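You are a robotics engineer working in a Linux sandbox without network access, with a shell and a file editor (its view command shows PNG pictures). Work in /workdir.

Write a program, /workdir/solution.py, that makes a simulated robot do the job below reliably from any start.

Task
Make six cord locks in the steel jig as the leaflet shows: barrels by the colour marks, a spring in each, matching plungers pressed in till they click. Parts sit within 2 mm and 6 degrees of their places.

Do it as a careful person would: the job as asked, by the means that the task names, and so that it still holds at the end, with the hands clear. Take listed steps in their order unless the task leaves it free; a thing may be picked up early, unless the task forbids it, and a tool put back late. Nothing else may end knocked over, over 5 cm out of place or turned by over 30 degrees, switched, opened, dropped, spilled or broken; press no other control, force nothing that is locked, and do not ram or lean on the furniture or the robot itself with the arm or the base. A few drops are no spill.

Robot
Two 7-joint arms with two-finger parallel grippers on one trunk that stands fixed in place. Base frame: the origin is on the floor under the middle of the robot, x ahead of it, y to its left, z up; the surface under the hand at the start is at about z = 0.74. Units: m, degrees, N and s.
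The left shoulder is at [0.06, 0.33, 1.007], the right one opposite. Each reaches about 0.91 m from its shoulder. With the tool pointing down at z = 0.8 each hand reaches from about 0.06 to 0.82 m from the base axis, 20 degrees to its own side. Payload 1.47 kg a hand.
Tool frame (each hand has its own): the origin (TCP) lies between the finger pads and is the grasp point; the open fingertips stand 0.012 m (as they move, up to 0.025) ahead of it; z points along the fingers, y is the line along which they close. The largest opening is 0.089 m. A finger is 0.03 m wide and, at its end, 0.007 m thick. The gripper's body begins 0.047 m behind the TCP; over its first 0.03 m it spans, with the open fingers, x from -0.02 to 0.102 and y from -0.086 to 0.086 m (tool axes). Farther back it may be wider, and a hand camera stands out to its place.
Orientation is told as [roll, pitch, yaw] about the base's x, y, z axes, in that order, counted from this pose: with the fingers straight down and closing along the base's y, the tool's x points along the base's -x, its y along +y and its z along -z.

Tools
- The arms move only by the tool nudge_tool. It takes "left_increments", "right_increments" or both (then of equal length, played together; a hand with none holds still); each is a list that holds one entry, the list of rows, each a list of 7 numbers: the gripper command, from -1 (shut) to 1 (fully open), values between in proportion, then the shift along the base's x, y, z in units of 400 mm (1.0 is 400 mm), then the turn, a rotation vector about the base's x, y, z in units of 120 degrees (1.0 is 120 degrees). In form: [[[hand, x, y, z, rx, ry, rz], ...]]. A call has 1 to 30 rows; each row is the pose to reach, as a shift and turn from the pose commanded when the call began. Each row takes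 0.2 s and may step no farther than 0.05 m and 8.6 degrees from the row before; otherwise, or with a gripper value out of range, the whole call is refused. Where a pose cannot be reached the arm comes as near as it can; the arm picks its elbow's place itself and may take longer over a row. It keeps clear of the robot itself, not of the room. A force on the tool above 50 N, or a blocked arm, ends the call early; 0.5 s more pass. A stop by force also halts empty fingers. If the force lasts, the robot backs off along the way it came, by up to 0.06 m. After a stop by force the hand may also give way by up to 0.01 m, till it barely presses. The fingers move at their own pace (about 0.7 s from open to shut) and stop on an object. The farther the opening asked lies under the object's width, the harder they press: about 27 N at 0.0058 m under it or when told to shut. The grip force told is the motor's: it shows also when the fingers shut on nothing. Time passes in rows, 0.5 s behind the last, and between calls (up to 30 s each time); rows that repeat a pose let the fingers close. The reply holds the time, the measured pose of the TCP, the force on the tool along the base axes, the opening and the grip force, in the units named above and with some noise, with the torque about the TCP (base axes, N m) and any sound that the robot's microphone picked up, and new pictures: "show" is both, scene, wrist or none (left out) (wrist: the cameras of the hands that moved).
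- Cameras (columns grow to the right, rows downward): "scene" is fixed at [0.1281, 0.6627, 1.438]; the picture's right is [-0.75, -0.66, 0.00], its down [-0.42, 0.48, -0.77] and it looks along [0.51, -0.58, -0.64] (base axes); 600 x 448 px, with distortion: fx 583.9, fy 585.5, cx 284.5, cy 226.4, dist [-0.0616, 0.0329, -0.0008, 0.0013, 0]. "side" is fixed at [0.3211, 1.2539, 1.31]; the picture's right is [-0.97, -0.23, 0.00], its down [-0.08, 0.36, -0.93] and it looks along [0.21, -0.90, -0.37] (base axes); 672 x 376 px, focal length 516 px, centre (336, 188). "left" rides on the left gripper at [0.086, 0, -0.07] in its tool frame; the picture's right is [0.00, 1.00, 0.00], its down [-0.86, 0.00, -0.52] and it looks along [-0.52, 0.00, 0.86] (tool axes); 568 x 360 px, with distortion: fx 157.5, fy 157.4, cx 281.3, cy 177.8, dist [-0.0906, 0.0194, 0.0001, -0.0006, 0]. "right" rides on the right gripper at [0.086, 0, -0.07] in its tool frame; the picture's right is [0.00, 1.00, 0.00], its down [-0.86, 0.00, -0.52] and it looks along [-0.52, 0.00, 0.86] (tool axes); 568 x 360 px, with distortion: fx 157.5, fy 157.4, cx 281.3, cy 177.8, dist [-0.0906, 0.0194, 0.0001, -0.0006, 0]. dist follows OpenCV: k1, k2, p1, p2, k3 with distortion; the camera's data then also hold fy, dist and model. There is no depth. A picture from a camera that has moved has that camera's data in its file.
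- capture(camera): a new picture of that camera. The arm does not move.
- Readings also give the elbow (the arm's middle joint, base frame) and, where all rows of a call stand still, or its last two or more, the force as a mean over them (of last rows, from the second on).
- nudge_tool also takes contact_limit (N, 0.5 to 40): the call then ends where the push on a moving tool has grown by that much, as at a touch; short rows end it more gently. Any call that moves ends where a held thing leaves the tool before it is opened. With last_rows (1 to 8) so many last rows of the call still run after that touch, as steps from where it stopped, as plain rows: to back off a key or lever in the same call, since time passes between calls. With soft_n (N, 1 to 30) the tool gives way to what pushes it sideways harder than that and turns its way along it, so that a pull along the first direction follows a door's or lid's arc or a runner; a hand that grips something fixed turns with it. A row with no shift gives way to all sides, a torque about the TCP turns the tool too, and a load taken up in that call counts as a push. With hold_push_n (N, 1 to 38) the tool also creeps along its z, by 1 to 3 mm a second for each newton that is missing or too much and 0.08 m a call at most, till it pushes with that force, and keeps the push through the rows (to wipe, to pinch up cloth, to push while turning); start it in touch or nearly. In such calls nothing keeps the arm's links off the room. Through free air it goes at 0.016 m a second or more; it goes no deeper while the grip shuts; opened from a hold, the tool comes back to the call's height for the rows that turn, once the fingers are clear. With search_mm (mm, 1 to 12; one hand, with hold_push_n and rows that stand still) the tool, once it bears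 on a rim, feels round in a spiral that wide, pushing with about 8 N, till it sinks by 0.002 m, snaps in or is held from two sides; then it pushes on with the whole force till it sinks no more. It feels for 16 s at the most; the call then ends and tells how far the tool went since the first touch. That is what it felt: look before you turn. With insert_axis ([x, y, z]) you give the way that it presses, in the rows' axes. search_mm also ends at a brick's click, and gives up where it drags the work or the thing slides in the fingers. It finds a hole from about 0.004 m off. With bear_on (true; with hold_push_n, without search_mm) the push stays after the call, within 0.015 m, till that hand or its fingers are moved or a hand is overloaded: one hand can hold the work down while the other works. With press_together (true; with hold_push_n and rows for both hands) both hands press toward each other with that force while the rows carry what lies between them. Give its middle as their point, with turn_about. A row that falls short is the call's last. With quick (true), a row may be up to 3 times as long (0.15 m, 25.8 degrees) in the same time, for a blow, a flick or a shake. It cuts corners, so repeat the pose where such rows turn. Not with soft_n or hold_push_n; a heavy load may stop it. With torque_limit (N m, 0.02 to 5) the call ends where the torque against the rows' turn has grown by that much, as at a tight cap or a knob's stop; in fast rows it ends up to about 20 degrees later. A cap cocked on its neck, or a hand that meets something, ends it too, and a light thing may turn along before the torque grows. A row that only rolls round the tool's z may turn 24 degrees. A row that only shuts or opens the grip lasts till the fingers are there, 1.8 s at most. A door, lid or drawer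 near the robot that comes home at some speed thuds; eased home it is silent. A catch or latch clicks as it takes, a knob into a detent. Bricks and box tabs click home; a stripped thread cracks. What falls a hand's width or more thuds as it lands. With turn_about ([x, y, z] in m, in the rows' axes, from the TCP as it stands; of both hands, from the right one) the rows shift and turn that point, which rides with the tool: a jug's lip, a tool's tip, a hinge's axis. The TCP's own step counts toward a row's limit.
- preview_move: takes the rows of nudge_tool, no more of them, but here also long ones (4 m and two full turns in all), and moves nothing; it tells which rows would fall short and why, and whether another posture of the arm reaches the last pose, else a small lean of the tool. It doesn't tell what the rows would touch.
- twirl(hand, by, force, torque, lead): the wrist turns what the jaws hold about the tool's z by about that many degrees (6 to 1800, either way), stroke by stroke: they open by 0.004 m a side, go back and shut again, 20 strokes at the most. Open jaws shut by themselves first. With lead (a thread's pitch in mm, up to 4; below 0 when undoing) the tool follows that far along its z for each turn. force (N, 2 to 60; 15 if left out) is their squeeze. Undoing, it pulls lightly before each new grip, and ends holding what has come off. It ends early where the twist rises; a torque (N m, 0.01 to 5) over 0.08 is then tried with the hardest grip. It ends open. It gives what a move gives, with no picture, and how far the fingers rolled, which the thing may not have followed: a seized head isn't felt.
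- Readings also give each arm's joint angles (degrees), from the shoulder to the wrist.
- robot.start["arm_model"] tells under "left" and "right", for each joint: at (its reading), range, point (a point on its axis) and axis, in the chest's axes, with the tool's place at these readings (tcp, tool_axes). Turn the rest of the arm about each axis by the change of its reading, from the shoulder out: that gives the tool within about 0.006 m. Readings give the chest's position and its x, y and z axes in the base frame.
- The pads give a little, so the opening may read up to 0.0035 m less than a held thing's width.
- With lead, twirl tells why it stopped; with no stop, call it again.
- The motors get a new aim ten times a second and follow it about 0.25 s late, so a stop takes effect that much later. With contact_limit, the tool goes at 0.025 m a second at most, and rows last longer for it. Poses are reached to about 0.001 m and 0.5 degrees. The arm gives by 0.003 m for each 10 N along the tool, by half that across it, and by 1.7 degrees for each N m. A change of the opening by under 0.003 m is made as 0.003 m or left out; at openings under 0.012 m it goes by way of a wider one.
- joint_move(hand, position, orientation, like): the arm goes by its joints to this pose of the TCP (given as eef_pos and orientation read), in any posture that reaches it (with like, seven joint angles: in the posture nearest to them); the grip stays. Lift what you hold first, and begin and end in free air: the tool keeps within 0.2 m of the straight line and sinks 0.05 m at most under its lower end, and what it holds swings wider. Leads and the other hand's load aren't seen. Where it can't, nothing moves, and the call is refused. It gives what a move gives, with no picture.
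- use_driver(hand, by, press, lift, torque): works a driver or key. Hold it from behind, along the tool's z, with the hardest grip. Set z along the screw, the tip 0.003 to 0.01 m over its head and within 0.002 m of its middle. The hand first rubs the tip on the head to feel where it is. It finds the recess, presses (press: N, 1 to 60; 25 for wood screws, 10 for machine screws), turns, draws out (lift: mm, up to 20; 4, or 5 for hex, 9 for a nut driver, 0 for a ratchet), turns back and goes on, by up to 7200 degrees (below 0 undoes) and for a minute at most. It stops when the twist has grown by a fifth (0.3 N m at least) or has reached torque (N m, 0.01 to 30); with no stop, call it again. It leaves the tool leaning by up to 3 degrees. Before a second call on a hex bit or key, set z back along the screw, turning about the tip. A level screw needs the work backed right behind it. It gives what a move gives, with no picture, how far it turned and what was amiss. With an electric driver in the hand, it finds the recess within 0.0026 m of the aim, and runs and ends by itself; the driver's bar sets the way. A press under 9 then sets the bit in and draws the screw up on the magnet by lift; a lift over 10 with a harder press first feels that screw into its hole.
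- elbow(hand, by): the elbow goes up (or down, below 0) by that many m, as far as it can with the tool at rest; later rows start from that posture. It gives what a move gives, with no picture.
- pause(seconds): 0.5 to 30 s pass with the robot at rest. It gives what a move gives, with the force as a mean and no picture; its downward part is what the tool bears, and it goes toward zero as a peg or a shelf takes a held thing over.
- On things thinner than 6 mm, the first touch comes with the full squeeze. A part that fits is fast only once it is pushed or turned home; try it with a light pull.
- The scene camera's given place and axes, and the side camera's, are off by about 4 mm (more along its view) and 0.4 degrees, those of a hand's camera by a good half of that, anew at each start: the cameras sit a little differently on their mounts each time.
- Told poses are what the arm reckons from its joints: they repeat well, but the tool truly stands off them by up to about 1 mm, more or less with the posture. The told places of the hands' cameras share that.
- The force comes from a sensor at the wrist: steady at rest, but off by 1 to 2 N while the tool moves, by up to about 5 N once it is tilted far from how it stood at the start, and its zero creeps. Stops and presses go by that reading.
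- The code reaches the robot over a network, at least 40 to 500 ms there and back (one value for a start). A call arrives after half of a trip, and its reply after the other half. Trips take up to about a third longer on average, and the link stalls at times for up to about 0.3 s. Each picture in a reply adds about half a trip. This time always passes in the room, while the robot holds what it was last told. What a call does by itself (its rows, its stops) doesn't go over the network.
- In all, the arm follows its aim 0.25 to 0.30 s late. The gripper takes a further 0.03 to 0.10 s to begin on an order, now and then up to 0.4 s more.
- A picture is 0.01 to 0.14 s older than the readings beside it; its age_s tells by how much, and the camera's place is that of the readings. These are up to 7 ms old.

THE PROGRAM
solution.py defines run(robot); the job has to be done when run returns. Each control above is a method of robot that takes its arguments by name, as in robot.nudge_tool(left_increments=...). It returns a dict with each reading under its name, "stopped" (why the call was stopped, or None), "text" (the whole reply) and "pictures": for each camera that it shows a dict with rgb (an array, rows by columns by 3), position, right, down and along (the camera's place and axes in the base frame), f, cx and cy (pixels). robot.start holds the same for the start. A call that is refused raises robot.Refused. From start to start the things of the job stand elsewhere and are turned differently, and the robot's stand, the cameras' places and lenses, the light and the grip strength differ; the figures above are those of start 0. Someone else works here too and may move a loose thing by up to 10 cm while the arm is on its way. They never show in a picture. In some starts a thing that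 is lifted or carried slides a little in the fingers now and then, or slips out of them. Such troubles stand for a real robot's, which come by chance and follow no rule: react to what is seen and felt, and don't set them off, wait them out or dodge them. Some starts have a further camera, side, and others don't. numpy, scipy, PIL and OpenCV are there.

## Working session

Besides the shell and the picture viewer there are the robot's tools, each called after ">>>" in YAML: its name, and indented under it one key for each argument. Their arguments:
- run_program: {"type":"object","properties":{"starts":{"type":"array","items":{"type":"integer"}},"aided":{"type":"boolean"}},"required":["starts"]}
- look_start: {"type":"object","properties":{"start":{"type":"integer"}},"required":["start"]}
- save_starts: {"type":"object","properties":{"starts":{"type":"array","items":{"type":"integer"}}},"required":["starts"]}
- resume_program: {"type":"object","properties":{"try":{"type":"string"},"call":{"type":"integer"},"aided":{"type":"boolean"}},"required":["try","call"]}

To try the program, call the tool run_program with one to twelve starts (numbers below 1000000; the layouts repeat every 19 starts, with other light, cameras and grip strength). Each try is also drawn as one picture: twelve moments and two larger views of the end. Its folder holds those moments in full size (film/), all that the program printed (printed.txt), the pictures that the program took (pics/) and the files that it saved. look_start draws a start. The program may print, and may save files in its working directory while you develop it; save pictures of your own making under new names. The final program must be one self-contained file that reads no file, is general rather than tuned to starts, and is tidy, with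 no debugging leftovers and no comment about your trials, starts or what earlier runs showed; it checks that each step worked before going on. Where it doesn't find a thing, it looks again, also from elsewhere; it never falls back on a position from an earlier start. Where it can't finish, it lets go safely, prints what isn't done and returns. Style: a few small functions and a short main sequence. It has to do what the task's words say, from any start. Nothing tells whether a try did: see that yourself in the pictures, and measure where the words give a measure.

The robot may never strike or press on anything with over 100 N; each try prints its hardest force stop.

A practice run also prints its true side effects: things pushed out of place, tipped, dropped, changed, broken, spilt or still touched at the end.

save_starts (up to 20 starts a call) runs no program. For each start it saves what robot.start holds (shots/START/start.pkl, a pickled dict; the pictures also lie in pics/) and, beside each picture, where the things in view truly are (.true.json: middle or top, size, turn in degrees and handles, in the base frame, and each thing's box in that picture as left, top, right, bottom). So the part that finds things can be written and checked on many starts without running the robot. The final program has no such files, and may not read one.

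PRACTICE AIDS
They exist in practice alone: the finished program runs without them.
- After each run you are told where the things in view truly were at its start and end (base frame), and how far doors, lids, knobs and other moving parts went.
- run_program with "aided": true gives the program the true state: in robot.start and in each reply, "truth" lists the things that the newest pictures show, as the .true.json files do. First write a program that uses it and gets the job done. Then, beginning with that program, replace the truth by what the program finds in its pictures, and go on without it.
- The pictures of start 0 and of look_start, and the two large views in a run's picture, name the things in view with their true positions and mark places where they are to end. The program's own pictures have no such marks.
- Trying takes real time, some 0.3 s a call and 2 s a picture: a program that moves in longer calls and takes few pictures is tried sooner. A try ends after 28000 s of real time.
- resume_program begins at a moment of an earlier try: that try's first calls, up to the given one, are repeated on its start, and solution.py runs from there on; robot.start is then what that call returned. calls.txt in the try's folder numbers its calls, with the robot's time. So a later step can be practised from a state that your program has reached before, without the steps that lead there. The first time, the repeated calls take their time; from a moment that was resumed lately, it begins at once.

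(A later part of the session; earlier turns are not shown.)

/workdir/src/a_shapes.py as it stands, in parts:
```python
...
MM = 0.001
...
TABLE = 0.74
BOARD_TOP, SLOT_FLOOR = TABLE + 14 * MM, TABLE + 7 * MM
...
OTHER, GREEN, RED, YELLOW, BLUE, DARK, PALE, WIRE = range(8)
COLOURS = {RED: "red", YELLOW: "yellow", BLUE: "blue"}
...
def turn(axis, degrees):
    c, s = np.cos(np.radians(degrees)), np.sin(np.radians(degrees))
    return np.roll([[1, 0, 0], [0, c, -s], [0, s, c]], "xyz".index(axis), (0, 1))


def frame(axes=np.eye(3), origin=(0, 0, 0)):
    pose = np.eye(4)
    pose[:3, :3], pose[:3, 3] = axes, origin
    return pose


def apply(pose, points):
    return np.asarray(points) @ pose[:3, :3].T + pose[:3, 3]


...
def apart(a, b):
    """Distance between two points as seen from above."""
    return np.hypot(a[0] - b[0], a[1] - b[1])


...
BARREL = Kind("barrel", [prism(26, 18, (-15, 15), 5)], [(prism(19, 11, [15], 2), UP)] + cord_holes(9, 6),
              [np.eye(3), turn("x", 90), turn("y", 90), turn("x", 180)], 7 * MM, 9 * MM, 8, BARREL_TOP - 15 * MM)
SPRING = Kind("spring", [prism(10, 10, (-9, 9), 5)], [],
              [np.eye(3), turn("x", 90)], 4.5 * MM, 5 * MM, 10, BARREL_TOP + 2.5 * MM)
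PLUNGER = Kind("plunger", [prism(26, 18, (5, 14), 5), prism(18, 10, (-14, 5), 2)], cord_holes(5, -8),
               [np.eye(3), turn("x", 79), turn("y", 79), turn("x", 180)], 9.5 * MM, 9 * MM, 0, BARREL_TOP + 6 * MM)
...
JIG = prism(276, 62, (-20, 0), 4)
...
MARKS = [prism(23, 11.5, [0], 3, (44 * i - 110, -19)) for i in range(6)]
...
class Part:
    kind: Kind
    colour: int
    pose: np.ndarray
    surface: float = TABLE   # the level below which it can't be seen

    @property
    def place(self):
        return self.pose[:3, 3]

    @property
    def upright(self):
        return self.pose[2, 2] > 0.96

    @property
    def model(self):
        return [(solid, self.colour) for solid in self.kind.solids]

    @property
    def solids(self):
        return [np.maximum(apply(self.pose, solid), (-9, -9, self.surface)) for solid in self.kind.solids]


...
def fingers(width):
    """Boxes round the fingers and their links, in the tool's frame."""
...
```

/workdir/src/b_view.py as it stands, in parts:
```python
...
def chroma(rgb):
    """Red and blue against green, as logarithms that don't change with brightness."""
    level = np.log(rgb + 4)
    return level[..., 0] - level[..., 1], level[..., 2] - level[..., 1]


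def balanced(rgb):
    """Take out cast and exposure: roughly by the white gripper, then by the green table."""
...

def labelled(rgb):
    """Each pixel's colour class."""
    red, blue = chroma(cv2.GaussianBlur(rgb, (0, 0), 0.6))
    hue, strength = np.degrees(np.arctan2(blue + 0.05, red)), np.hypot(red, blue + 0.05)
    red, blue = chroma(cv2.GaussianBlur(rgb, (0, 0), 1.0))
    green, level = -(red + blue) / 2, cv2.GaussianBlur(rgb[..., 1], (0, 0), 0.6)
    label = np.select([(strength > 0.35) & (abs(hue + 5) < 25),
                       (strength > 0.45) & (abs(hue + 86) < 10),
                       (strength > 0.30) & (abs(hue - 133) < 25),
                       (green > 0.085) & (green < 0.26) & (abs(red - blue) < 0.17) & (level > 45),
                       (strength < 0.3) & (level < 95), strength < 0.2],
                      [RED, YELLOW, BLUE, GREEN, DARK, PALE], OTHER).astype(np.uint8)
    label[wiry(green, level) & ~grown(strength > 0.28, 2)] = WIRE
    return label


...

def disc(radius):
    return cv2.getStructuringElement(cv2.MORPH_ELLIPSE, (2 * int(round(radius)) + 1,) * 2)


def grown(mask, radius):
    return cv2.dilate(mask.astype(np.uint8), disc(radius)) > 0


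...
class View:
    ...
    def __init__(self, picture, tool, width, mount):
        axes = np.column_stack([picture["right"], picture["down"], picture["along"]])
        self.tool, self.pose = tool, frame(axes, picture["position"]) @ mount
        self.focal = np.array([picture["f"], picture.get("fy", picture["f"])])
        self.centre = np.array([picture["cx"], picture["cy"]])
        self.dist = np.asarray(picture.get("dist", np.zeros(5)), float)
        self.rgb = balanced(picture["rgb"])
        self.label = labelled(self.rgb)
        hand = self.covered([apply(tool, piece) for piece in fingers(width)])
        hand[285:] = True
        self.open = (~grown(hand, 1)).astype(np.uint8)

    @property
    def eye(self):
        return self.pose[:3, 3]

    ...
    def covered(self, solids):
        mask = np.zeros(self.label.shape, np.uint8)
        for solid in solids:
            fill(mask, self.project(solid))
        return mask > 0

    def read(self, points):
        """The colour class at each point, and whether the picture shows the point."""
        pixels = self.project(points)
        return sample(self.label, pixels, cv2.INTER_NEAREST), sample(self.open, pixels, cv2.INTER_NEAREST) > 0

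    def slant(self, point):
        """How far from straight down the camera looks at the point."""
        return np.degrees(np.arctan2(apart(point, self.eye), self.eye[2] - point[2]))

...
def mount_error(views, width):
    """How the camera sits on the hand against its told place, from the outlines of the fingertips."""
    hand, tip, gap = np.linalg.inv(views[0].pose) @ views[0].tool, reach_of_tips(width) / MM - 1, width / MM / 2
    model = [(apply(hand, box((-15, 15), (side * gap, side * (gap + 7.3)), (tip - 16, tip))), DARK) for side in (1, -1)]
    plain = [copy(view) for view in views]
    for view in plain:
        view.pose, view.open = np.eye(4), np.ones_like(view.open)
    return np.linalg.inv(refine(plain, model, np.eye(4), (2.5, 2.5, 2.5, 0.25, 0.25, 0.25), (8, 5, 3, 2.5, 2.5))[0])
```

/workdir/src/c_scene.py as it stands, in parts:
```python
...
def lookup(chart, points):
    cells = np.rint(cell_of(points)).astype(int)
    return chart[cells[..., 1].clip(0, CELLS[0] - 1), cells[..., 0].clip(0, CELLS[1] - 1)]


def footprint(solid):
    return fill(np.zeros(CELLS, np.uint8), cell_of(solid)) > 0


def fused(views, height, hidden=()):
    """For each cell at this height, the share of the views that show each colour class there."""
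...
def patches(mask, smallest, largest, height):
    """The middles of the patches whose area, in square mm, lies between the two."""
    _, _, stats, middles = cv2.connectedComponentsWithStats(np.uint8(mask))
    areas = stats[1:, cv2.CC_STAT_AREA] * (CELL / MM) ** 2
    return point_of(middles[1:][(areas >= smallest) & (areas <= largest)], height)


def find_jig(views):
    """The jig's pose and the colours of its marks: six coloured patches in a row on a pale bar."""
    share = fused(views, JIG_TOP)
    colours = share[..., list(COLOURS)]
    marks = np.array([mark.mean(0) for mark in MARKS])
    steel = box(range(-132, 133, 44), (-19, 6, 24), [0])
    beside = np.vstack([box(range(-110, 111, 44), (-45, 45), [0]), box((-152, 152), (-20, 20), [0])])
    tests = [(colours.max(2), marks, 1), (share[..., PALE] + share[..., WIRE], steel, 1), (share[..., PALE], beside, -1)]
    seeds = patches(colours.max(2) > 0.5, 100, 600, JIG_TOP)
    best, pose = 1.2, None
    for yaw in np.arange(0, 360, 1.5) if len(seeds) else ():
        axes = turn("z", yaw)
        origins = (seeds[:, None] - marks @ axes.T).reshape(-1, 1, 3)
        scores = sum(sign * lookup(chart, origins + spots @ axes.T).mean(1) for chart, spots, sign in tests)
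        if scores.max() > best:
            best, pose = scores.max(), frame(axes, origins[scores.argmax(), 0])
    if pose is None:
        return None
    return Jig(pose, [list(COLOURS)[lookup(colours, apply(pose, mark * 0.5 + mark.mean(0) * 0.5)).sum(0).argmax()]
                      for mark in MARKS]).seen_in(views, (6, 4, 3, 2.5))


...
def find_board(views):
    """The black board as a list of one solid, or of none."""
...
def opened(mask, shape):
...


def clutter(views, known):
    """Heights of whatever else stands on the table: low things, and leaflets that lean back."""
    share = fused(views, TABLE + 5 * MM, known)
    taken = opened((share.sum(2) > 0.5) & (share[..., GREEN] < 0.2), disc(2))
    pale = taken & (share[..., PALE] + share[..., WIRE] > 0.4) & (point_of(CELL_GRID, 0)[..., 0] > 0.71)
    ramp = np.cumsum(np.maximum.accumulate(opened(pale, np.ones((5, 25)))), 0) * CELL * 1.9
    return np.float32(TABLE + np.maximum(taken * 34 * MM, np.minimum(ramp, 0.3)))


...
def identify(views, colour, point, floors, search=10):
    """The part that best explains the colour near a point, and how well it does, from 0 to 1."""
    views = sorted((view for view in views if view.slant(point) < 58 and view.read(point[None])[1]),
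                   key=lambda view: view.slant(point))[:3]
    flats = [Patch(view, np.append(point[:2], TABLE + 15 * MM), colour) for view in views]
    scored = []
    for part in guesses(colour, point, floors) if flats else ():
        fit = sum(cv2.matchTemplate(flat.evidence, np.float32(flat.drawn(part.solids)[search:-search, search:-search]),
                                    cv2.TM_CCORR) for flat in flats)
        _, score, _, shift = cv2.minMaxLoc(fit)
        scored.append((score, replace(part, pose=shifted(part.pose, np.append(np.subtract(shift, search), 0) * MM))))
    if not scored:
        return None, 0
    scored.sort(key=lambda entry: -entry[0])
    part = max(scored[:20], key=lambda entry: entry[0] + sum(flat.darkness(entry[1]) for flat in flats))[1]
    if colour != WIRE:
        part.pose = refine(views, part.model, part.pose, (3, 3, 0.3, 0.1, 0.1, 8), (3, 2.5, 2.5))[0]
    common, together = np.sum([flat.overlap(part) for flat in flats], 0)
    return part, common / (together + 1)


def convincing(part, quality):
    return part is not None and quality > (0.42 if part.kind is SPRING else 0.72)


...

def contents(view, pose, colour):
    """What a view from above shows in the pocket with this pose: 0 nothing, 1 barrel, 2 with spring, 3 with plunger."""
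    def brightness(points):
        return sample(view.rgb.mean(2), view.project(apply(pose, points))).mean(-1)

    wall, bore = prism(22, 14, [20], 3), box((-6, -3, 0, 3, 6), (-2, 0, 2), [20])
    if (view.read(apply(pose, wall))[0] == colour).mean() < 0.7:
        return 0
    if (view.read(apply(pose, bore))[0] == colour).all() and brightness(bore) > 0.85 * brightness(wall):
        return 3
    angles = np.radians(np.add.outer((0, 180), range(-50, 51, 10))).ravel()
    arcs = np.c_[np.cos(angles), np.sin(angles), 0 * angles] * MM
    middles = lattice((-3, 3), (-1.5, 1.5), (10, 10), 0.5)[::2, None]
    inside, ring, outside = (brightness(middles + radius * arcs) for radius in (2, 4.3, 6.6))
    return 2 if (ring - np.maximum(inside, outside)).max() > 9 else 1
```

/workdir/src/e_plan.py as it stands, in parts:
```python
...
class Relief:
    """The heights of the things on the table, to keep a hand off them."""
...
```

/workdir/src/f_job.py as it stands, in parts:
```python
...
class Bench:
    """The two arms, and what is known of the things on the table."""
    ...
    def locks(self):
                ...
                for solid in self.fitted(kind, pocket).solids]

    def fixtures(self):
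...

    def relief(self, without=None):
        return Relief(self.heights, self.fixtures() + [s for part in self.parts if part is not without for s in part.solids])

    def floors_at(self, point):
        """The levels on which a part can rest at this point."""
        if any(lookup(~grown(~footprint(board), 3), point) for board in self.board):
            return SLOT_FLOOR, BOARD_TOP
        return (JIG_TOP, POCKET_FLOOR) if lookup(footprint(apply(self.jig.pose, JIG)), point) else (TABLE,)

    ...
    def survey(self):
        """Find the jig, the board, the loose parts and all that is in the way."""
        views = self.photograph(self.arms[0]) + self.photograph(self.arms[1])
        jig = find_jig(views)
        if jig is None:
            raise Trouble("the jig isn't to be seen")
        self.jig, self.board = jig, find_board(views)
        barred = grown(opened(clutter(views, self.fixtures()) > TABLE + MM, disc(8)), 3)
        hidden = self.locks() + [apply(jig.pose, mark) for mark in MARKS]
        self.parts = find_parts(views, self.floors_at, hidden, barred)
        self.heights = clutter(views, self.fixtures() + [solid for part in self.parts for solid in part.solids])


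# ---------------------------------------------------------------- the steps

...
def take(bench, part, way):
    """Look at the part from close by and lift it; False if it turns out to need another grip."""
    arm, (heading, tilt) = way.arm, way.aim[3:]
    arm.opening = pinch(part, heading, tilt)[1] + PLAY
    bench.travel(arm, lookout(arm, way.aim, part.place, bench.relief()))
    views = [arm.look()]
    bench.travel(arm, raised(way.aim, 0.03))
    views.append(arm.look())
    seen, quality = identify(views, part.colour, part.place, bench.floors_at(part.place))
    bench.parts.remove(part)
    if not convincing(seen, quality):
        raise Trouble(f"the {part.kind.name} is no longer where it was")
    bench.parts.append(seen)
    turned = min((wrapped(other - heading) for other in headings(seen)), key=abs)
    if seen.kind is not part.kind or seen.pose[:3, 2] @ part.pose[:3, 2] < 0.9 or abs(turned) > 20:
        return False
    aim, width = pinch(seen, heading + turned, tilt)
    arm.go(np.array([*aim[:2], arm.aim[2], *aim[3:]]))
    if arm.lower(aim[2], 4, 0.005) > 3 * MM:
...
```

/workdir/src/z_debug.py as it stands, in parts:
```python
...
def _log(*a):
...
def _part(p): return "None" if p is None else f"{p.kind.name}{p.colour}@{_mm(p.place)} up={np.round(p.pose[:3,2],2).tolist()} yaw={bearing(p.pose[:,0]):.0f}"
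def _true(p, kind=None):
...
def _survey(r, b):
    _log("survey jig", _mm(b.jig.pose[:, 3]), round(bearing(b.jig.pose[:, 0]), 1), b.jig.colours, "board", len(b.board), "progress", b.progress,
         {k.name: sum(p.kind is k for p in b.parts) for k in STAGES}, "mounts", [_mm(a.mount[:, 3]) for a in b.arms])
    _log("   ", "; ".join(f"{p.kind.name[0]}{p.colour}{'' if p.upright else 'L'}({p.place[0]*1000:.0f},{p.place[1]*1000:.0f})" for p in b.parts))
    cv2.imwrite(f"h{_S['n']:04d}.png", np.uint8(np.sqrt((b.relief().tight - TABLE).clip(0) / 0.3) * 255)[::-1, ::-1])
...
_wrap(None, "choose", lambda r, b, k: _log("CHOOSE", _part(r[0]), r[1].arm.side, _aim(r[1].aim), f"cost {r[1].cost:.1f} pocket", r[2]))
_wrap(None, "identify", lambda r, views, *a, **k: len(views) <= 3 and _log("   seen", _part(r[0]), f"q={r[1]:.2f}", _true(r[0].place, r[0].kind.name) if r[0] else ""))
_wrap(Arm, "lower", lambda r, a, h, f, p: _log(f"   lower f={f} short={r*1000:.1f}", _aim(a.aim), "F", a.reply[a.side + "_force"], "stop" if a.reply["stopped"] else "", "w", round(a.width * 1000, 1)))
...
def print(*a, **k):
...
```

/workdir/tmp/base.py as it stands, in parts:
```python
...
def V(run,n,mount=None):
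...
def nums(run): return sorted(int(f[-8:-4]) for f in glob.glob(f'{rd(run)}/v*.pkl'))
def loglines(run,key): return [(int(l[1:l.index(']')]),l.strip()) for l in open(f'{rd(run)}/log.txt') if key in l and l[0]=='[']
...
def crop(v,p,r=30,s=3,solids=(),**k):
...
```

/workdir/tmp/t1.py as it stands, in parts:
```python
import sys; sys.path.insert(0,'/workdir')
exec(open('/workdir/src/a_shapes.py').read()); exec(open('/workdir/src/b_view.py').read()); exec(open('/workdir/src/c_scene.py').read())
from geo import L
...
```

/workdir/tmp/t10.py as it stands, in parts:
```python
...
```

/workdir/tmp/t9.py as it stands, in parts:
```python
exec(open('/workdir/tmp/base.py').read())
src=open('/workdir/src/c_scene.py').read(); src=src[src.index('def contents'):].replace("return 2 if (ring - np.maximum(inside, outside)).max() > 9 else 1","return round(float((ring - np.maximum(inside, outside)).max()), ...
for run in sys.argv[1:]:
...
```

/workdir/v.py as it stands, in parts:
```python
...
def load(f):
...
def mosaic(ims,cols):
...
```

View /workdir/tmp/a.png

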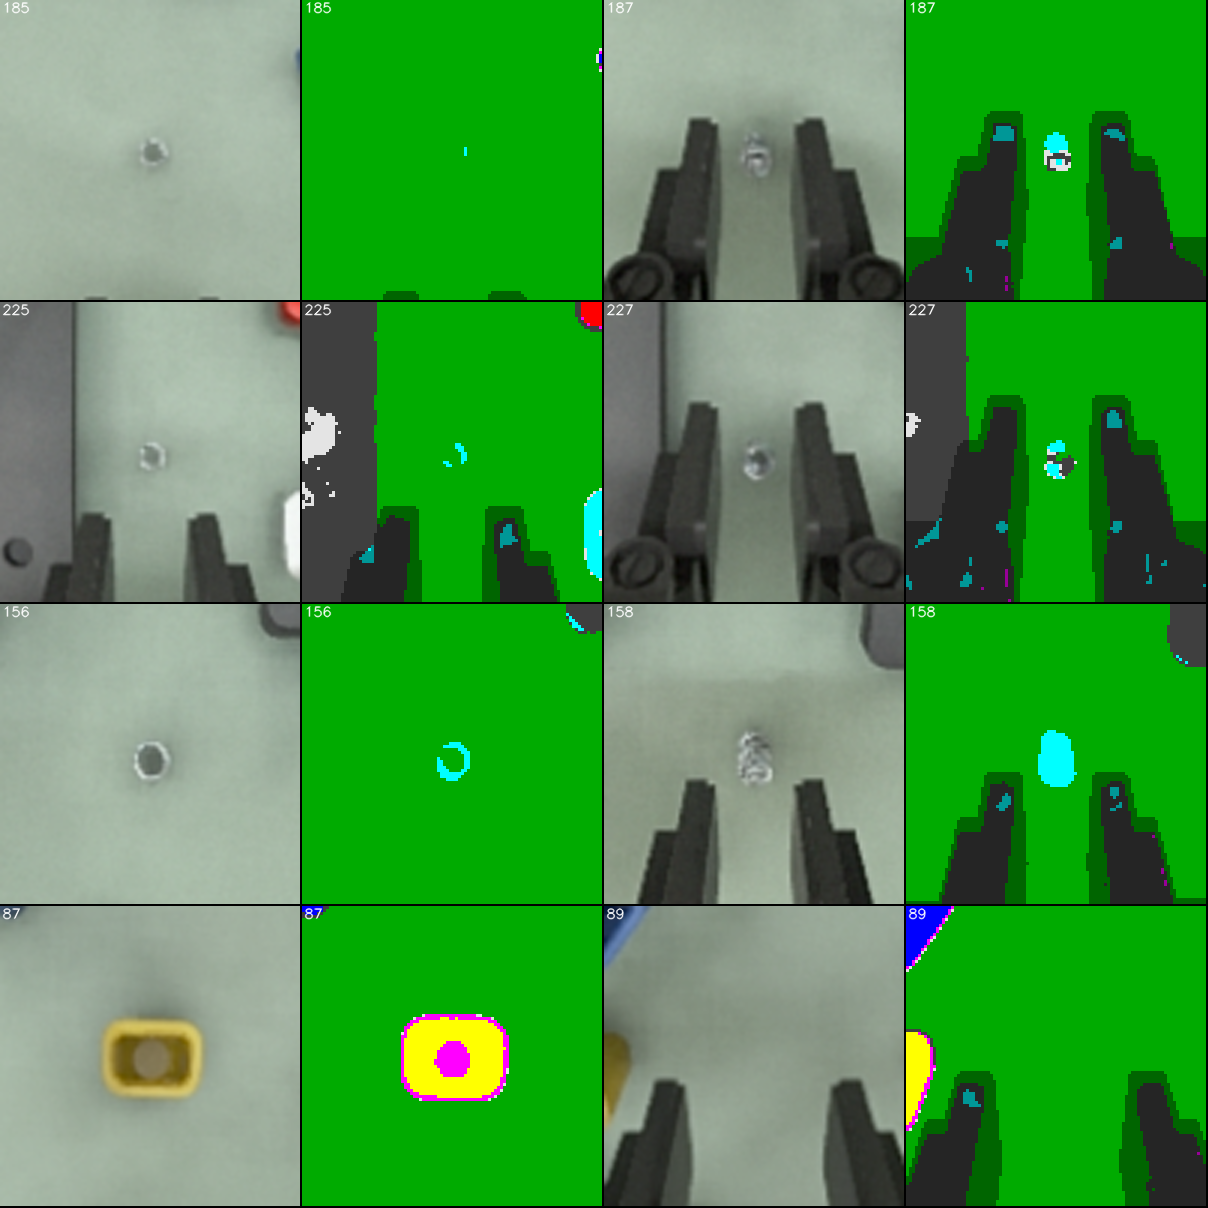

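```bash
cd /workdir; python3 - <<'E'
import pickle
s=pickle.load(open('shots/0/start.pkl','rb')); m=s['arm_model']
import ast,json
if isinstance(m,str): print(m[:200])
else:
  for side in ('left','right'): print(side,str(m[side])[:1100])
E
cat > tmp/t11.py <<'E'
exec(open('/workdir/tmp/base.py').read())
from scipy.optimize import minimize
def feats(v):
    rgb=v.rgb
    red,blue=chroma(cv2.GaussianBlur(rgb,(0,0),1.0))
    col=np.hypot(red,blue+0.05)>0.28
    green=np.where(col,0,(-(red+blue)/2).clip(0,0.16)).astype(np.float32)
    table=cv2.morphologyEx(green,cv2.MORPH_CLOSE,disc(10))
    lv=np.log(cv2.GaussianBlur(rgb.mean(2),(0,0),0.6)+4)
    G=lambda x,s:cv2.GaussianBlur(x,(0,0),s)
    T=lambda op,r:cv2.morphologyEx(lv,op,disc(r))
    F=dict(g=table-green,g15=G(table-green,1.2),w3=G(T(cv2.MORPH_TOPHAT,3),1.2),w7=G(T(cv2.MORPH_TOPHAT,7),1.0),b3=G(T(cv2.MORPH_BLACKHAT,3),1.2),b5=G(T(cv2.MORPH_BLACKHAT,5),1.0))
    return F,table,col
D={'t':[], 'b':[]}
for run in ('007','008_start0','008_start4','008_start12','008_start17'):
    ns=nums(run)
    close=[n for n,l in loglines(run,'seen spring')]
    pick=ns[:8]+[k for n in close[:12] for k in ns if n-3<=k<=n]
    for n in pick:
        v=V(run,n); sp=[t for t in v.m['truth'] or [] if 'spring' in t['name']]
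        if not sp: continue
        F,table,col=feats(v); X=np.stack(list(F.values()),-1)
        parts=[Part(SPRING,WIRE,frame(turn('z',t['yaw'])@turn('x',t['tilt']),t['centre']),BOARD_TOP if abs(t['centre'][2]-0.756)<0.001 else TABLE) for t in sp]
        allm=v.covered([p.solids[0] for p in parts])
        for p,t in zip(parts,sp):
            if t['tilt']>5 or t['centre'][2]>0.758 or v.slant(p.place)>55: continue
            m=v.covered(p.solids); ok=(v.open>0)&~grown(col,2)
            pos=~grown(~m,1)&ok; neg=grown(m,14)&~grown(allm,2)&ok
            if pos.sum()<8: continue
            k='b' if p.surface>TABLE else 't'
            sel=(table>0.1) if k=='t' else (table<=0.1)
            D[k].append((X[pos],X[neg&sel],sel[pos].mean(),run,n))
pickle.dump((D,list(F)),open('tmp/D.pkl','wb'))
E
python3 tmp/t11.py; cat > tmp/t12.py <<'E'
import pickle,numpy as np
from scipy.optimize import minimize
np.set_printoptions(precision=3,suppress=True,linewidth=170)
D,names=pickle.load(open('tmp/D.pkl','rb'))
for k in 'tb':
    print(k,len(D[k]),'selected share',np.sort([d[2] for d in D[k]])[:6])
    P=np.vstack([d[0] for d in D[k]]); N=np.vstack([d[1] for d in D[k]])
    for sub in (['g'],['g15'],['g','w3'],['g','w3','b5'],['g15','w3','b3'],['g','w7','b5'],['w7'],['w3'],['w3','w7'],['w7','b5'],['w3','b5'],names):
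        I=[names.index(s) for s in sub]
        f=lambda w:np.logaddexp(0,-(P[:,I]@w[1:]*30+w[0])).mean()+3*np.logaddexp(0,N[:,I]@w[1:]*30+w[0]).mean()
        r=minimize(f,np.r_[-2,np.ones(len(I))]); w=-r.x[1:]*30/r.x[0]
        rec=np.array([(d[0][:,I]@w>1).mean() for d in D[k]])
        print('  ',sub,'loss %.3f'%r.fun,'1/w',1/w,'recall mean/5%%/min %.2f %.2f %.2f'%(rec.mean(),np.percentile(rec,5),rec.min()),'fp %.3f'%(N[:,I]@w>1).mean())
E
python3 tmp/t12.py
```

```text
left {'at': [61.15, -23.28, -22.56, 120.55, -8.8, 81.24, -138.46], 'range': [[-175.0, 175.0], [-116.0, 118.0], [-175.0, 175.0], [-3.0, 181.0], [-175.0, 175.0], [-95.0, 178.0], [-175.0, 175.0]], 'point': [[0.06, 0.33, 0.0], [0.06, 0.33, 0.0], [0.0041, 0.4314, 0.2691], [0.0432, 0.4021, 0.2883], [0.3129, 0.1784, 0.3118], [0.3129, 0.1784, 0.3118], [0.3697, 0.1279, 0.2147]], 'axis': [[0.0, 0.0, -1.0], [0.8759, 0.4825, 0.0], [0.1907, -0.3462, -0.9186], [0.6389, 0.7542, -0.1516], [-0.7388, 0.6564, 0.1525], [0.6642, 0.7476, -0.0005], [0.0005, 0.0002, 1.0]], 'slides': [False, False, False, False, False, False, False], 'tcp': [0.3696, 0.1279, 0.0649], 'tool_axes': [[-1.0, 0.0013, 0.0005], [0.0013, 1.0, -0.0002], [-0.0005, -0.0002, -1.0]]}
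right {'at': [113.31, -36.03, -88.9, 106.51, -37.07, 77.37, -145.97], 'range': [[-175.0, 175.0], [-116.0, 118.0], [-175.0, 175.0], [-3.0, 181.0], [-175.0, 175.0], [-95.0, 178.0], [-175.0, 175.0]], 'point': [[0.06, -0.33, 0.0], [0.06, -0.33, 0.0], [0.1282, -0.4883, 0.2369], [0.1761, -0.4668, 0.2375], [0.4903, -0.3107, 0.2228], [0.4903, -0.3107, 0.2228], [0.5532, -0.2681, 0.1258]], 'axis': [[0.0, 0.0, 1.0], [-0.9184, -0.3958, 0.0], [0.2328, -0.5402, 0.8087], [-0.3376, 0.7349, 0.5882], [0.8083, 0.5466, -0.2191], [-0.5602, 0.8284, -0.0001], [-0.0003, -0.0003, -1.0]], 'slides': [False, False, False, False, False, False, False], 'tcp': [0.5532, -0.2682, -0.024], 'tool_axes': [[-1.0, -0.0006, 0.0003], [-0.0006, 1.0, -0.0003], [-0.0003, -0.0003, -1.0]]}
t 99 selected share [1. 1. 1. 1. 1. 1.]
   ['g'] loss 0.337 1/w [0.021] recall mean/5%/min 0.92 0.74 0.70 fp 0.006
   ['g15'] loss 0.254 1/w [0.02] recall mean/5%/min 0.95 0.81 0.70 fp 0.008
   ['g', 'w3'] loss 0.337 1/w [ 0.02  -4.069] recall mean/5%/min 0.92 0.74 0.70 fp 0.006
   ['g', 'w3', 'b5'] loss 0.241 1/w [0.027 3.66  0.352] recall mean/5%/min 0.96 0.82 0.69 fp 0.006
   ['g15', 'w3', 'b3'] loss 0.217 1/w [ 0.025 -0.554  0.229] recall mean/5%/min 0.96 0.83 0.68 fp 0.007
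   ['g', 'w7', 'b5'] loss 0.240 1/w [ 0.026 -1.292  0.354] recall mean/5%/min 0.96 0.82 0.72 fp 0.006
   ['w7'] loss 1.477 1/w [0.062] recall mean/5%/min 0.49 0.13 0.00 fp 0.023
   ['w3'] loss 0.997 1/w [0.024] recall mean/5%/min 0.68 0.36 0.00 fp 0.014
   ['w3', 'w7'] loss 0.915 1/w [ 0.014 -0.067] recall mean/5%/min 0.72 0.42 0.04 fp 0.011
   ['w7', 'b5'] loss 0.626 1/w [0.138 0.114] recall mean/5%/min 0.85 0.47 0.11 fp 0.021
   ['w3', 'b5'] loss 0.442 1/w [0.045 0.142] recall mean/5%/min 0.90 0.62 0.30 fp 0.013
   ['g', 'g15', 'w3', 'w7', 'b3', 'b5'] loss 0.204 1/w [ -0.049   0.016 -96.739  -0.917   2.209   0.718] recall mean/5%/min 0.96 0.82 0.69 fp 0.008
b 92 selected share [0.673 1.    1.    1.    1.    1.   ]
   ['g'] loss 2.227 1/w [-0.024] recall mean/5%/min 0.00 0.00 0.00 fp 0.000
   ['g15'] loss 2.217 1/w [-0.011] recall mean/5%/min 0.00 0.00 0.00 fp 0.000
   ['g', 'w3'] loss 0.458 1/w [-0.114  0.071] recall mean/5%/min 0.88 0.52 0.36 fp 0.009
   ['g', 'w3', 'b5'] loss 0.388 1/w [-0.084  0.081  1.048] recall mean/5%/min 0.90 0.48 0.10 fp 0.010
   ['g15', 'w3', 'b3'] loss 0.403 1/w [-0.059  0.076  0.52 ] recall mean/5%/min 0.89 0.48 0.10 fp 0.011
   ['g', 'w7', 'b5'] loss 0.363 1/w [-0.082  0.193  0.883] recall mean/5%/min 0.91 0.49 0.19 fp 0.010
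   ['w7'] loss 0.524 1/w [0.18] recall mean/5%/min 0.87 0.53 0.32 fp 0.010
   ['w3'] loss 0.464 1/w [0.079] recall mean/5%/min 0.88 0.52 0.29 fp 0.009
   ['w3', 'w7'] loss 0.442 1/w [0.116 0.575] recall mean/5%/min 0.88 0.52 0.40 fp 0.009
   ['w7', 'b5'] loss 0.372 1/w [0.219 1.07 ] recall mean/5%/min 0.91 0.48 0.19 fp 0.011
   ['w3', 'b5'] loss 0.397 1/w [0.092 1.275] recall mean/5%/min 0.90 0.46 0.10 fp 0.010
   ['g', 'g15', 'w3', 'w7', 'b3', 'b5'] loss 0.335 1/w [  0.042  -0.019   0.179   0.275 -14.733   0.801] recall mean/5%/min 0.91 0.49 0.20 fp 0.009
```

```bash
cd /workdir; python3 - <<'E'
b=open('src/b_view.py').read()
old=b[b.index("    label[wiry(green"):b.index("def disc(radius):")]
new='''    for colour in COLOURS:
        label[binary_fill_holes(label == colour) & np.isin(label, (OTHER, DARK))] = colour
    label[wiry(rgb, np.where(strength > 0.28, 0, green)) & ~grown(strength > 0.28, 2)] = WIRE
    return label


def wiry(rgb, green):
    """Small patches that are greyer and darker than the table, or lighter than the black board, round them."""
    def peaks(kind, radius):
        return cv2.GaussianBlur(cv2.morphologyEx(level, kind, disc(radius)), (0, 0), 1.1)

    level, green = np.log(cv2.GaussianBlur(rgb.mean(2), (0, 0), 0.6) + 4), green.clip(0, 0.16)
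    table = cv2.morphologyEx(green, cv2.MORPH_CLOSE, disc(10))
    greyer = cv2.GaussianBlur(table - green, (0, 0), 0.8) / 0.028 + peaks(cv2.MORPH_BLACKHAT, 5) / 0.35 > 1
    lighter = (peaks(cv2.MORPH_TOPHAT, 3) > 0.08) & (cv2.morphologyEx(level, cv2.MORPH_OPEN, disc(8)) < np.log(110))
    return binary_fill_holes(cv2.morphologyEx(np.uint8(np.where(table > 0.1, greyer, lighter)), cv2.MORPH_CLOSE, disc(1)))


'''
b=b.replace(old,new)
open('src/b_view.py','w').write(b)
c=open('src/c_scene.py').read()
c=c.replace("return np.float32(TABLE + np.maximum(taken * 34 * MM, np.minimum(ramp, 0.3)))","return np.float32(TABLE + np.where(ramp > 0, np.minimum(ramp + 3 * MM, 0.3), taken * 34 * MM))")
open('src/c_scene.py','w').write(c)
E
python3 tmp/t10.py 2>/dev/null; cp tmp/a.png tmp/b.png; cat > tmp/t13.py <<'E'
exec(open('/workdir/tmp/base.py').read())
def surveyviews(run,n):
    ns=[k for k in nums(run) if k<=n][-8:]; vs=[V(run,k) for k in ns]
    for g in (vs[:4],vs[4:]):
        e=mount_error(g,g[0].m['w'])
        for v in g: v.pose=v.pose@e
    return vs
def resurvey(run,n,progress):
    vs=surveyviews(run,n); b=Bench.__new__(Bench); b.progress=progress; b.arms=[0,1]; b.photograph=lambda a:vs[4*a:4*a+4]; b.survey(); return b,vs
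def short(b): return "; ".join(f"{p.kind.name[0]}{p.colour}{'' if p.upright else 'L'}({p.place[0]*1000:.0f},{p.place[1]*1000:.0f})" for p in b.parts)
if __name__=='__main__':
    b,vs=resurvey('008_start17',177,[1,1,1,0,1,1]); print(short(b))
    p=np.array([0.77,0.196,0.749]); r=identify(vs,BLUE,p,(TABLE,)); print(r[0].kind.name,r[0].pose,r[1])
    vv=sorted(vs,key=lambda v:v.slant(p))[:2]
    ims=[crop(v,p,50,3,r[0].solids,lab=l) for v in vv for l in (False,True)]
    H=np.uint8(np.sqrt((b.relief().tight - TABLE).clip(0) / 0.3) * 255)[::-1, ::-1]
    ims.append(cv2.cvtColor(H[20:320,200:500],cv2.COLOR_GRAY2BGR))
    top=cv2.imread('tmp/b.png')[:906]
    im=mosaic(ims,5); top=cv2.resize(top,None,fx=.75,fy=.75,interpolation=cv2.INTER_AREA)
    out=np.zeros((top.shape[0]+im.shape[0],im.shape[1],3),np.uint8); out[:top.shape[0],:top.shape[1]]=top; out[top.shape[0]:]=im; cv2.imwrite('tmp/a.png',out)
E
python3 tmp/t13.py
```

```text
p4(622,-262); p3(622,-204); p3L(662,-350); p4(622,-147); p2L(707,-228); p2L(718,-128); s7(453,-19); s7(450,-81); s7(566,-249); s7L(540,-318); s7(605,-76); s7L(560,-410); s7L(598,66); s7L(818,647); s7(588,-412)
barrel [[ 0.89  0.    0.45  0.77]
 [ 0.45 -0.   -0.89  0.2 ]
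 [ 0.    1.   -0.    0.75]
 [ 0.    0.    0.    1.  ]] 0.87072366
```

View /workdir/tmp/a.png

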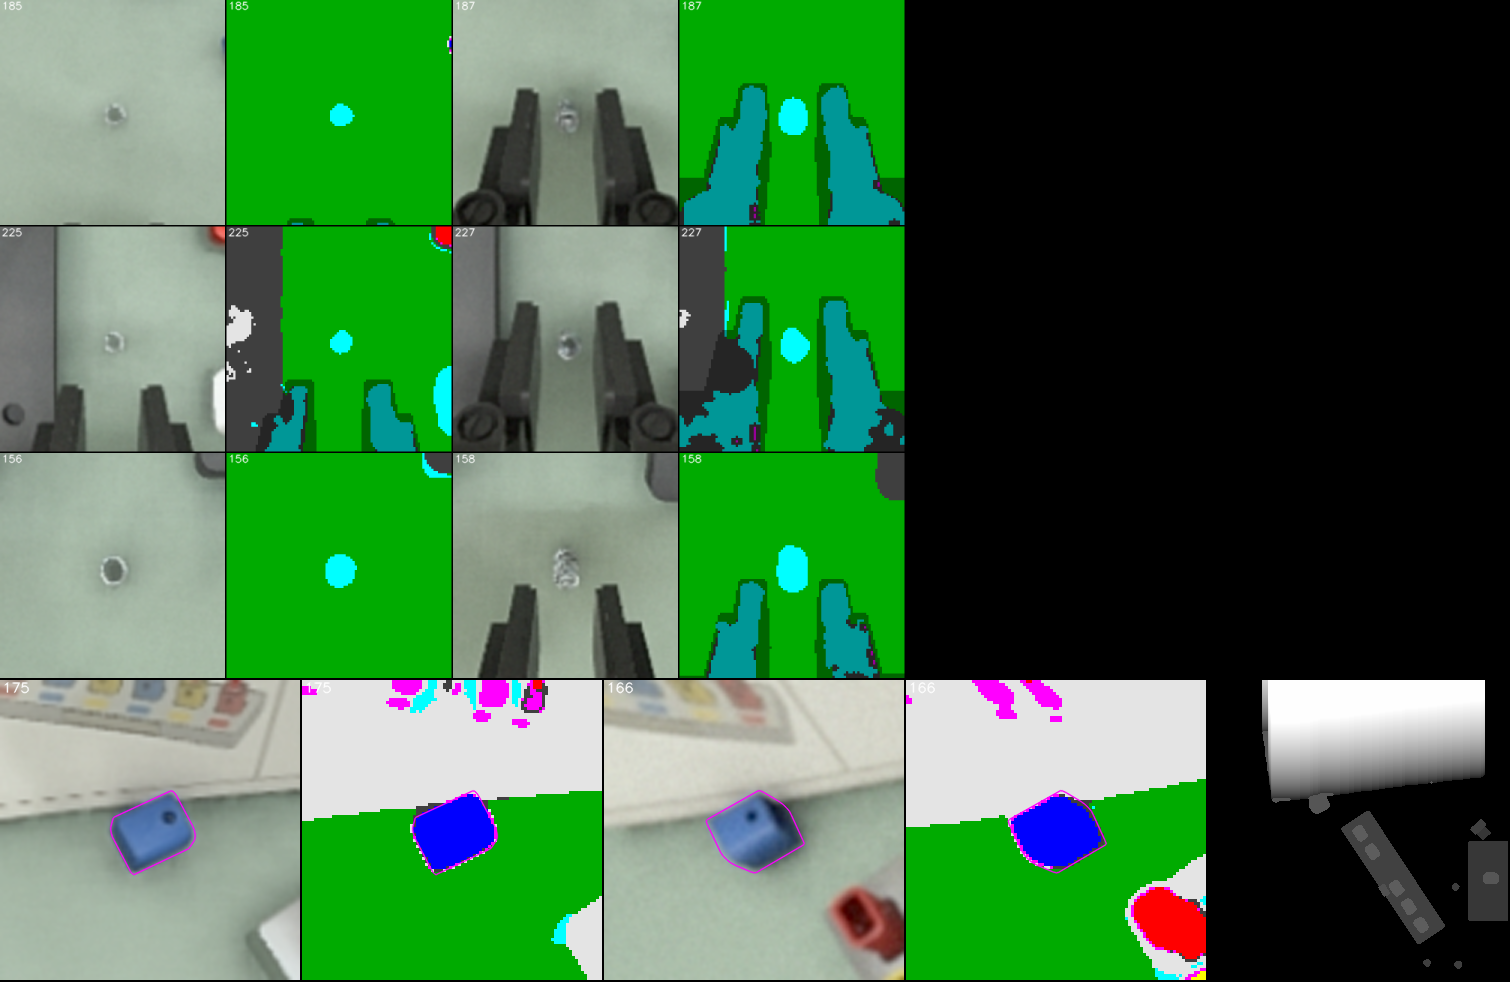

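```bash
cd /workdir; python3 - <<'E'
b=open('src/b_view.py').read()
b=b.replace('''def labelled(rgb):
    """Each pixel's colour class."""''','''def labelled(rgb, hand):
    """Each pixel's colour class."""''')
b=b.replace("& ~grown(strength > 0.28, 2)] = WIRE","& ~grown(strength > 0.28, 2) & ~hand] = WIRE")
b=b.replace('''        self.rgb = balanced(picture["rgb"])
        self.label = labelled(self.rgb)
        hand = self.covered([apply(tool, piece) for piece in fingers(width)])
        hand[285:] = True
        self.open = (~grown(hand, 1)).astype(np.uint8)
''','''        self.rgb = balanced(picture["rgb"])
        hand = grown(self.covered([apply(tool, piece) for piece in fingers(width)]), 1)
        hand[285:] = True
        self.label, self.open = labelled(self.rgb, hand), np.uint8(~hand)
''')
b=b.replace("mask = np.zeros(self.label.shape, np.uint8)","mask = np.zeros(self.rgb.shape[:2], np.uint8)")
b=b.replace('''        view.pose, view.open = np.eye(4), np.ones_like(view.open)
''','''        view.pose, view.open = np.eye(4), np.ones_like(view.open)
        view.label = np.uint8(np.where(view.rgb.max(2) < 95, DARK, OTHER))
''')
open('src/b_view.py','w').write(b)
c=open('src/c_scene.py').read()
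old=c[c.index("def convincing("):c.index("def contents(")]
new='''def convincing(part):
    return part is not None and part.quality > (0.5 if part.kind is SPRING else 0.75)


def find_parts(views, colours, floors_at, hidden, barred):
    """The loose parts of these colours that the views show outside the barred cells, the surest first."""
    shares = [(height, fused(views, height, hidden)) for height in (TABLE + 16 * MM, TABLE + 6 * MM, TABLE + 28 * MM)]
    found, parts = [], []
    for colour, (height, share) in product(colours, shares):
        least, most, level = (20, 500, 0.5) if colour == WIRE else (100, 2500, 0.6)
        for point in patches(share[..., colour] > level, least, most, height):
            if not lookup(barred, point) and all(apart(part.place, point) > 5 * MM for part in found):
                found += filter(convincing, [identify(views, colour, point, floors_at(point))])
    for part in sorted(found, key=lambda part: -part.quality):
        if all(apart(part.place, other.place) > (11 if part.kind is SPRING else 17) * MM for other in parts):
            parts.append(part)
    return parts


'''
c=c.replace(old,new)
c=c.replace('''"""The part that best explains the colour near a point, and how well it does, from 0 to 1."""''','''"""The part that best explains the colour near a point; None if no view shows the point."""''')
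c=c.replace("        return None, 0\n","        return None\n").replace("    return part, common / (together + 1)","    return replace(part, quality=common / (together + 1))")
open('src/c_scene.py','w').write(c)
a=open('src/a_shapes.py').read()
a=a.replace("    surface: float = TABLE   # the level below which it can't be seen\n","    surface: float = TABLE   # the level below which it can't be seen\n    quality: float = 1.0     # how well it matches the pictures, from 0 to 1\n")
open('src/a_shapes.py','w').write(a)
f=open('src/f_job.py').read()
old=f[f.index("        self.jig, self.board = jig, find_board(views)"):f.index("# ---------------------------------------------------------------- the steps")]
new='''        self.jig, self.board, self.parts = jig, find_board(views), []
        hidden = self.locks() + [apply(jig.pose, mark) for mark in MARKS]
        bulk = opened(clutter(views, self.fixtures()) > TABLE + MM, disc(7)) > 0
        self.parts += find_parts(views, COLOURS, self.floors_at, hidden, ~grown(~bulk, 10))
        bulk = opened(clutter(views, self.solids()) > TABLE + MM, disc(5)) > 0
        self.parts += find_parts(views, [WIRE], self.floors_at, hidden, grown(bulk, 1) | footprint(apply(jig.pose, JIG)))
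        self.heights = clutter(views, self.solids())


'''
f=f.replace(old,new)
old=f[f.index("    def relief(self"):f.index("    def floors_at(")]
new='''    def solids(self, without=None):
        return self.fixtures() + [solid for part in self.parts if part is not without for solid in part.solids]

    def relief(self, without=None):
        return Relief(self.heights, self.solids(without))

'''
f=f.replace(old,new)
f=f.replace("seen, quality = identify(","seen = identify(").replace("convincing(seen, quality)","convincing(seen)")
open('src/f_job.py','w').write(f)
z=open('src/z_debug.py').read()
z=z.replace('''_log("   seen", _part(r[0]), f"q={r[1]:.2f}", _true(r[0].place, r[0].kind.name) if r[0] else ""))''','''_log("   seen", _part(r), f"q={r.quality:.2f} " + _true(r.place, r.kind.name) if r else ""))''')
open('src/z_debug.py','w').write(z)
E
cat > tmp/t14.py <<'E'
__name__='x'
exec(open('/workdir/tmp/t13.py').read())
def truths(vs):
    T={}
    for v in vs:
        for t in v.m['truth'] or []: T[(t['name'],tuple(t['centre']))]=t
    return list(T.values())
for arg in sys.argv[1:]:
    run,ks=arg.split(':'); S=loglines(run,'survey jig')
    for k in map(int,ks.split(',')):
        n,l=S[k]; prog=eval(l[l.index('progress')+9:l.index('{')]); t0=time.time()
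        b,vs=resurvey(run,n,prog); T=truths(vs); o=[]
        sp=[t for t in T if 'spring' in t['name'] and t['centre'][2]<0.76]
        for t in sp:
            m=[p for p in b.parts if p.kind is SPRING and apart(p.place,t['centre'])<0.008]
            o.append(f"{m[0].quality:.2f}{'' if m[0].upright==(t['tilt']<5) else '!'}/{apart(m[0].place,t['centre'])*1000:.0f}" if m else f"MISS{t['centre'][:2]}")
        fp=[f"({p.place[0]*1000:.0f},{p.place[1]*1000:.0f}){p.quality:.2f}" for p in b.parts if p.kind is SPRING and all(apart(p.place,t['centre'])>=0.008 for t in sp)]
        col=[p for p in b.parts if p.kind is not SPRING]
        print(run,n,f'{time.time()-t0:.0f}s','b',sum(p.kind is BARREL for p in col)+sum(x>0 for x in prog),'p',sum(p.kind is PLUNGER for p in col)+sum(x>2 for x in prog),'qmin %.2f'%min(p.quality for p in col),'|',*o,'| FP',*fp,flush=True)
E
(python3 tmp/t14.py 007:0,6 008_start0:0,3 008_start4:0,2 > tmp/o1 & python3 tmp/t14.py 008_start12:0,2,9,12 008_start17:0,1,3 > tmp/o2; wait; cat tmp/o1 tmp/o2)
```

```text
007 21 29s b 6 p 6 qmin 0.85 | 0.70/1 0.76/2 0.76/1 0.73/0 0.74/1 0.72/1 | FP (613,345)0.61
007 542 16s b 6 p 6 qmin 0.86 | | FP (583,-190)0.71 (820,-397)0.57 (603,352)0.51
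008_start0 21 32s b 5 p 7 qmin 0.84 | 0.75/2 0.59/2 0.68/1 0.77!/1 0.62!/1 0.66/3 | FP (309,74)0.67 (334,91)0.63 (598,-145)0.55 (623,93)0.54
008_start0 234 22s b 6 p 6 qmin 0.82 | 0.67!/2 0.73/1 0.67/2 0.69/2 0.77/2 | FP (281,-406)0.62 (867,-432)0.62
008_start4 21 27s b 6 p 6 qmin 0.83 | 0.75/2 0.76/2 0.78/1 0.81/6 0.78/1 0.79/2 | FP (612,-147)0.64 (598,110)0.62 (332,-151)0.57 (871,-556)0.55 (335,86)0.51 (594,-148)0.50
008_start4 246 19s b 6 p 6 qmin 0.85 | 0.77/1 | FP (277,322)0.53 (870,-512)0.51
008_start12 21 30s b 6 p 7 qmin 0.84 | 0.73/1 0.76/2 0.72/1 0.72/1 0.71/2 0.78/1 | FP (331,92)0.63 (769,-414)0.60 (623,84)0.58 (333,-152)0.55
008_start12 182 24s b 6 p 6 qmin 0.84 | 0.73/0 0.76/1 0.72/1 0.69/1 0.69/2 0.78/2 | FP (546,-320)0.56 (186,-282)0.51
008_start12 435 23s b 6 p 6 qmin 0.83 | 0.80/1 | FP (770,-411)0.68 (615,-128)0.63 (555,-152)0.58
008_start12 537 25s b 6 p 6 qmin 0.84 | 0.82/0 | FP (605,-121)0.68 (771,-410)0.67 (562,-151)0.61 (580,-105)0.54
008_start17 21 30s b 6 p 5 qmin 0.82 | 0.79/1 0.66/1 0.63/1 0.78/1 0.69/2 0.74/1 | FP (327,-395)0.77 (278,308)0.72 (620,-387)0.72 (276,-436)0.66 (267,-445)0.65 (330,-146)0.61 (284,-162)0.60 (317,-160)0.59 (819,-529)0.57 (230,-474)0.55 (258,90)0.55 (590,-417)0.54 (846,646)0.54
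008_start17 85 24s b 5 p 7 qmin 0.82 | 0.76/1 0.68/1 0.70/7 0.74/0 0.68/1 0.77/1 | FP
008_start17 177 24s b 6 p 6 qmin 0.82 | 0.76/1 0.71/0 MISS[0.568, -0.189] 0.76/1 0.73/2 0.70/1 | FP (591,-412)0.64 (560,-410)0.63 (242,-192)0.52 (820,-561)0.51 (818,647)0.51
```

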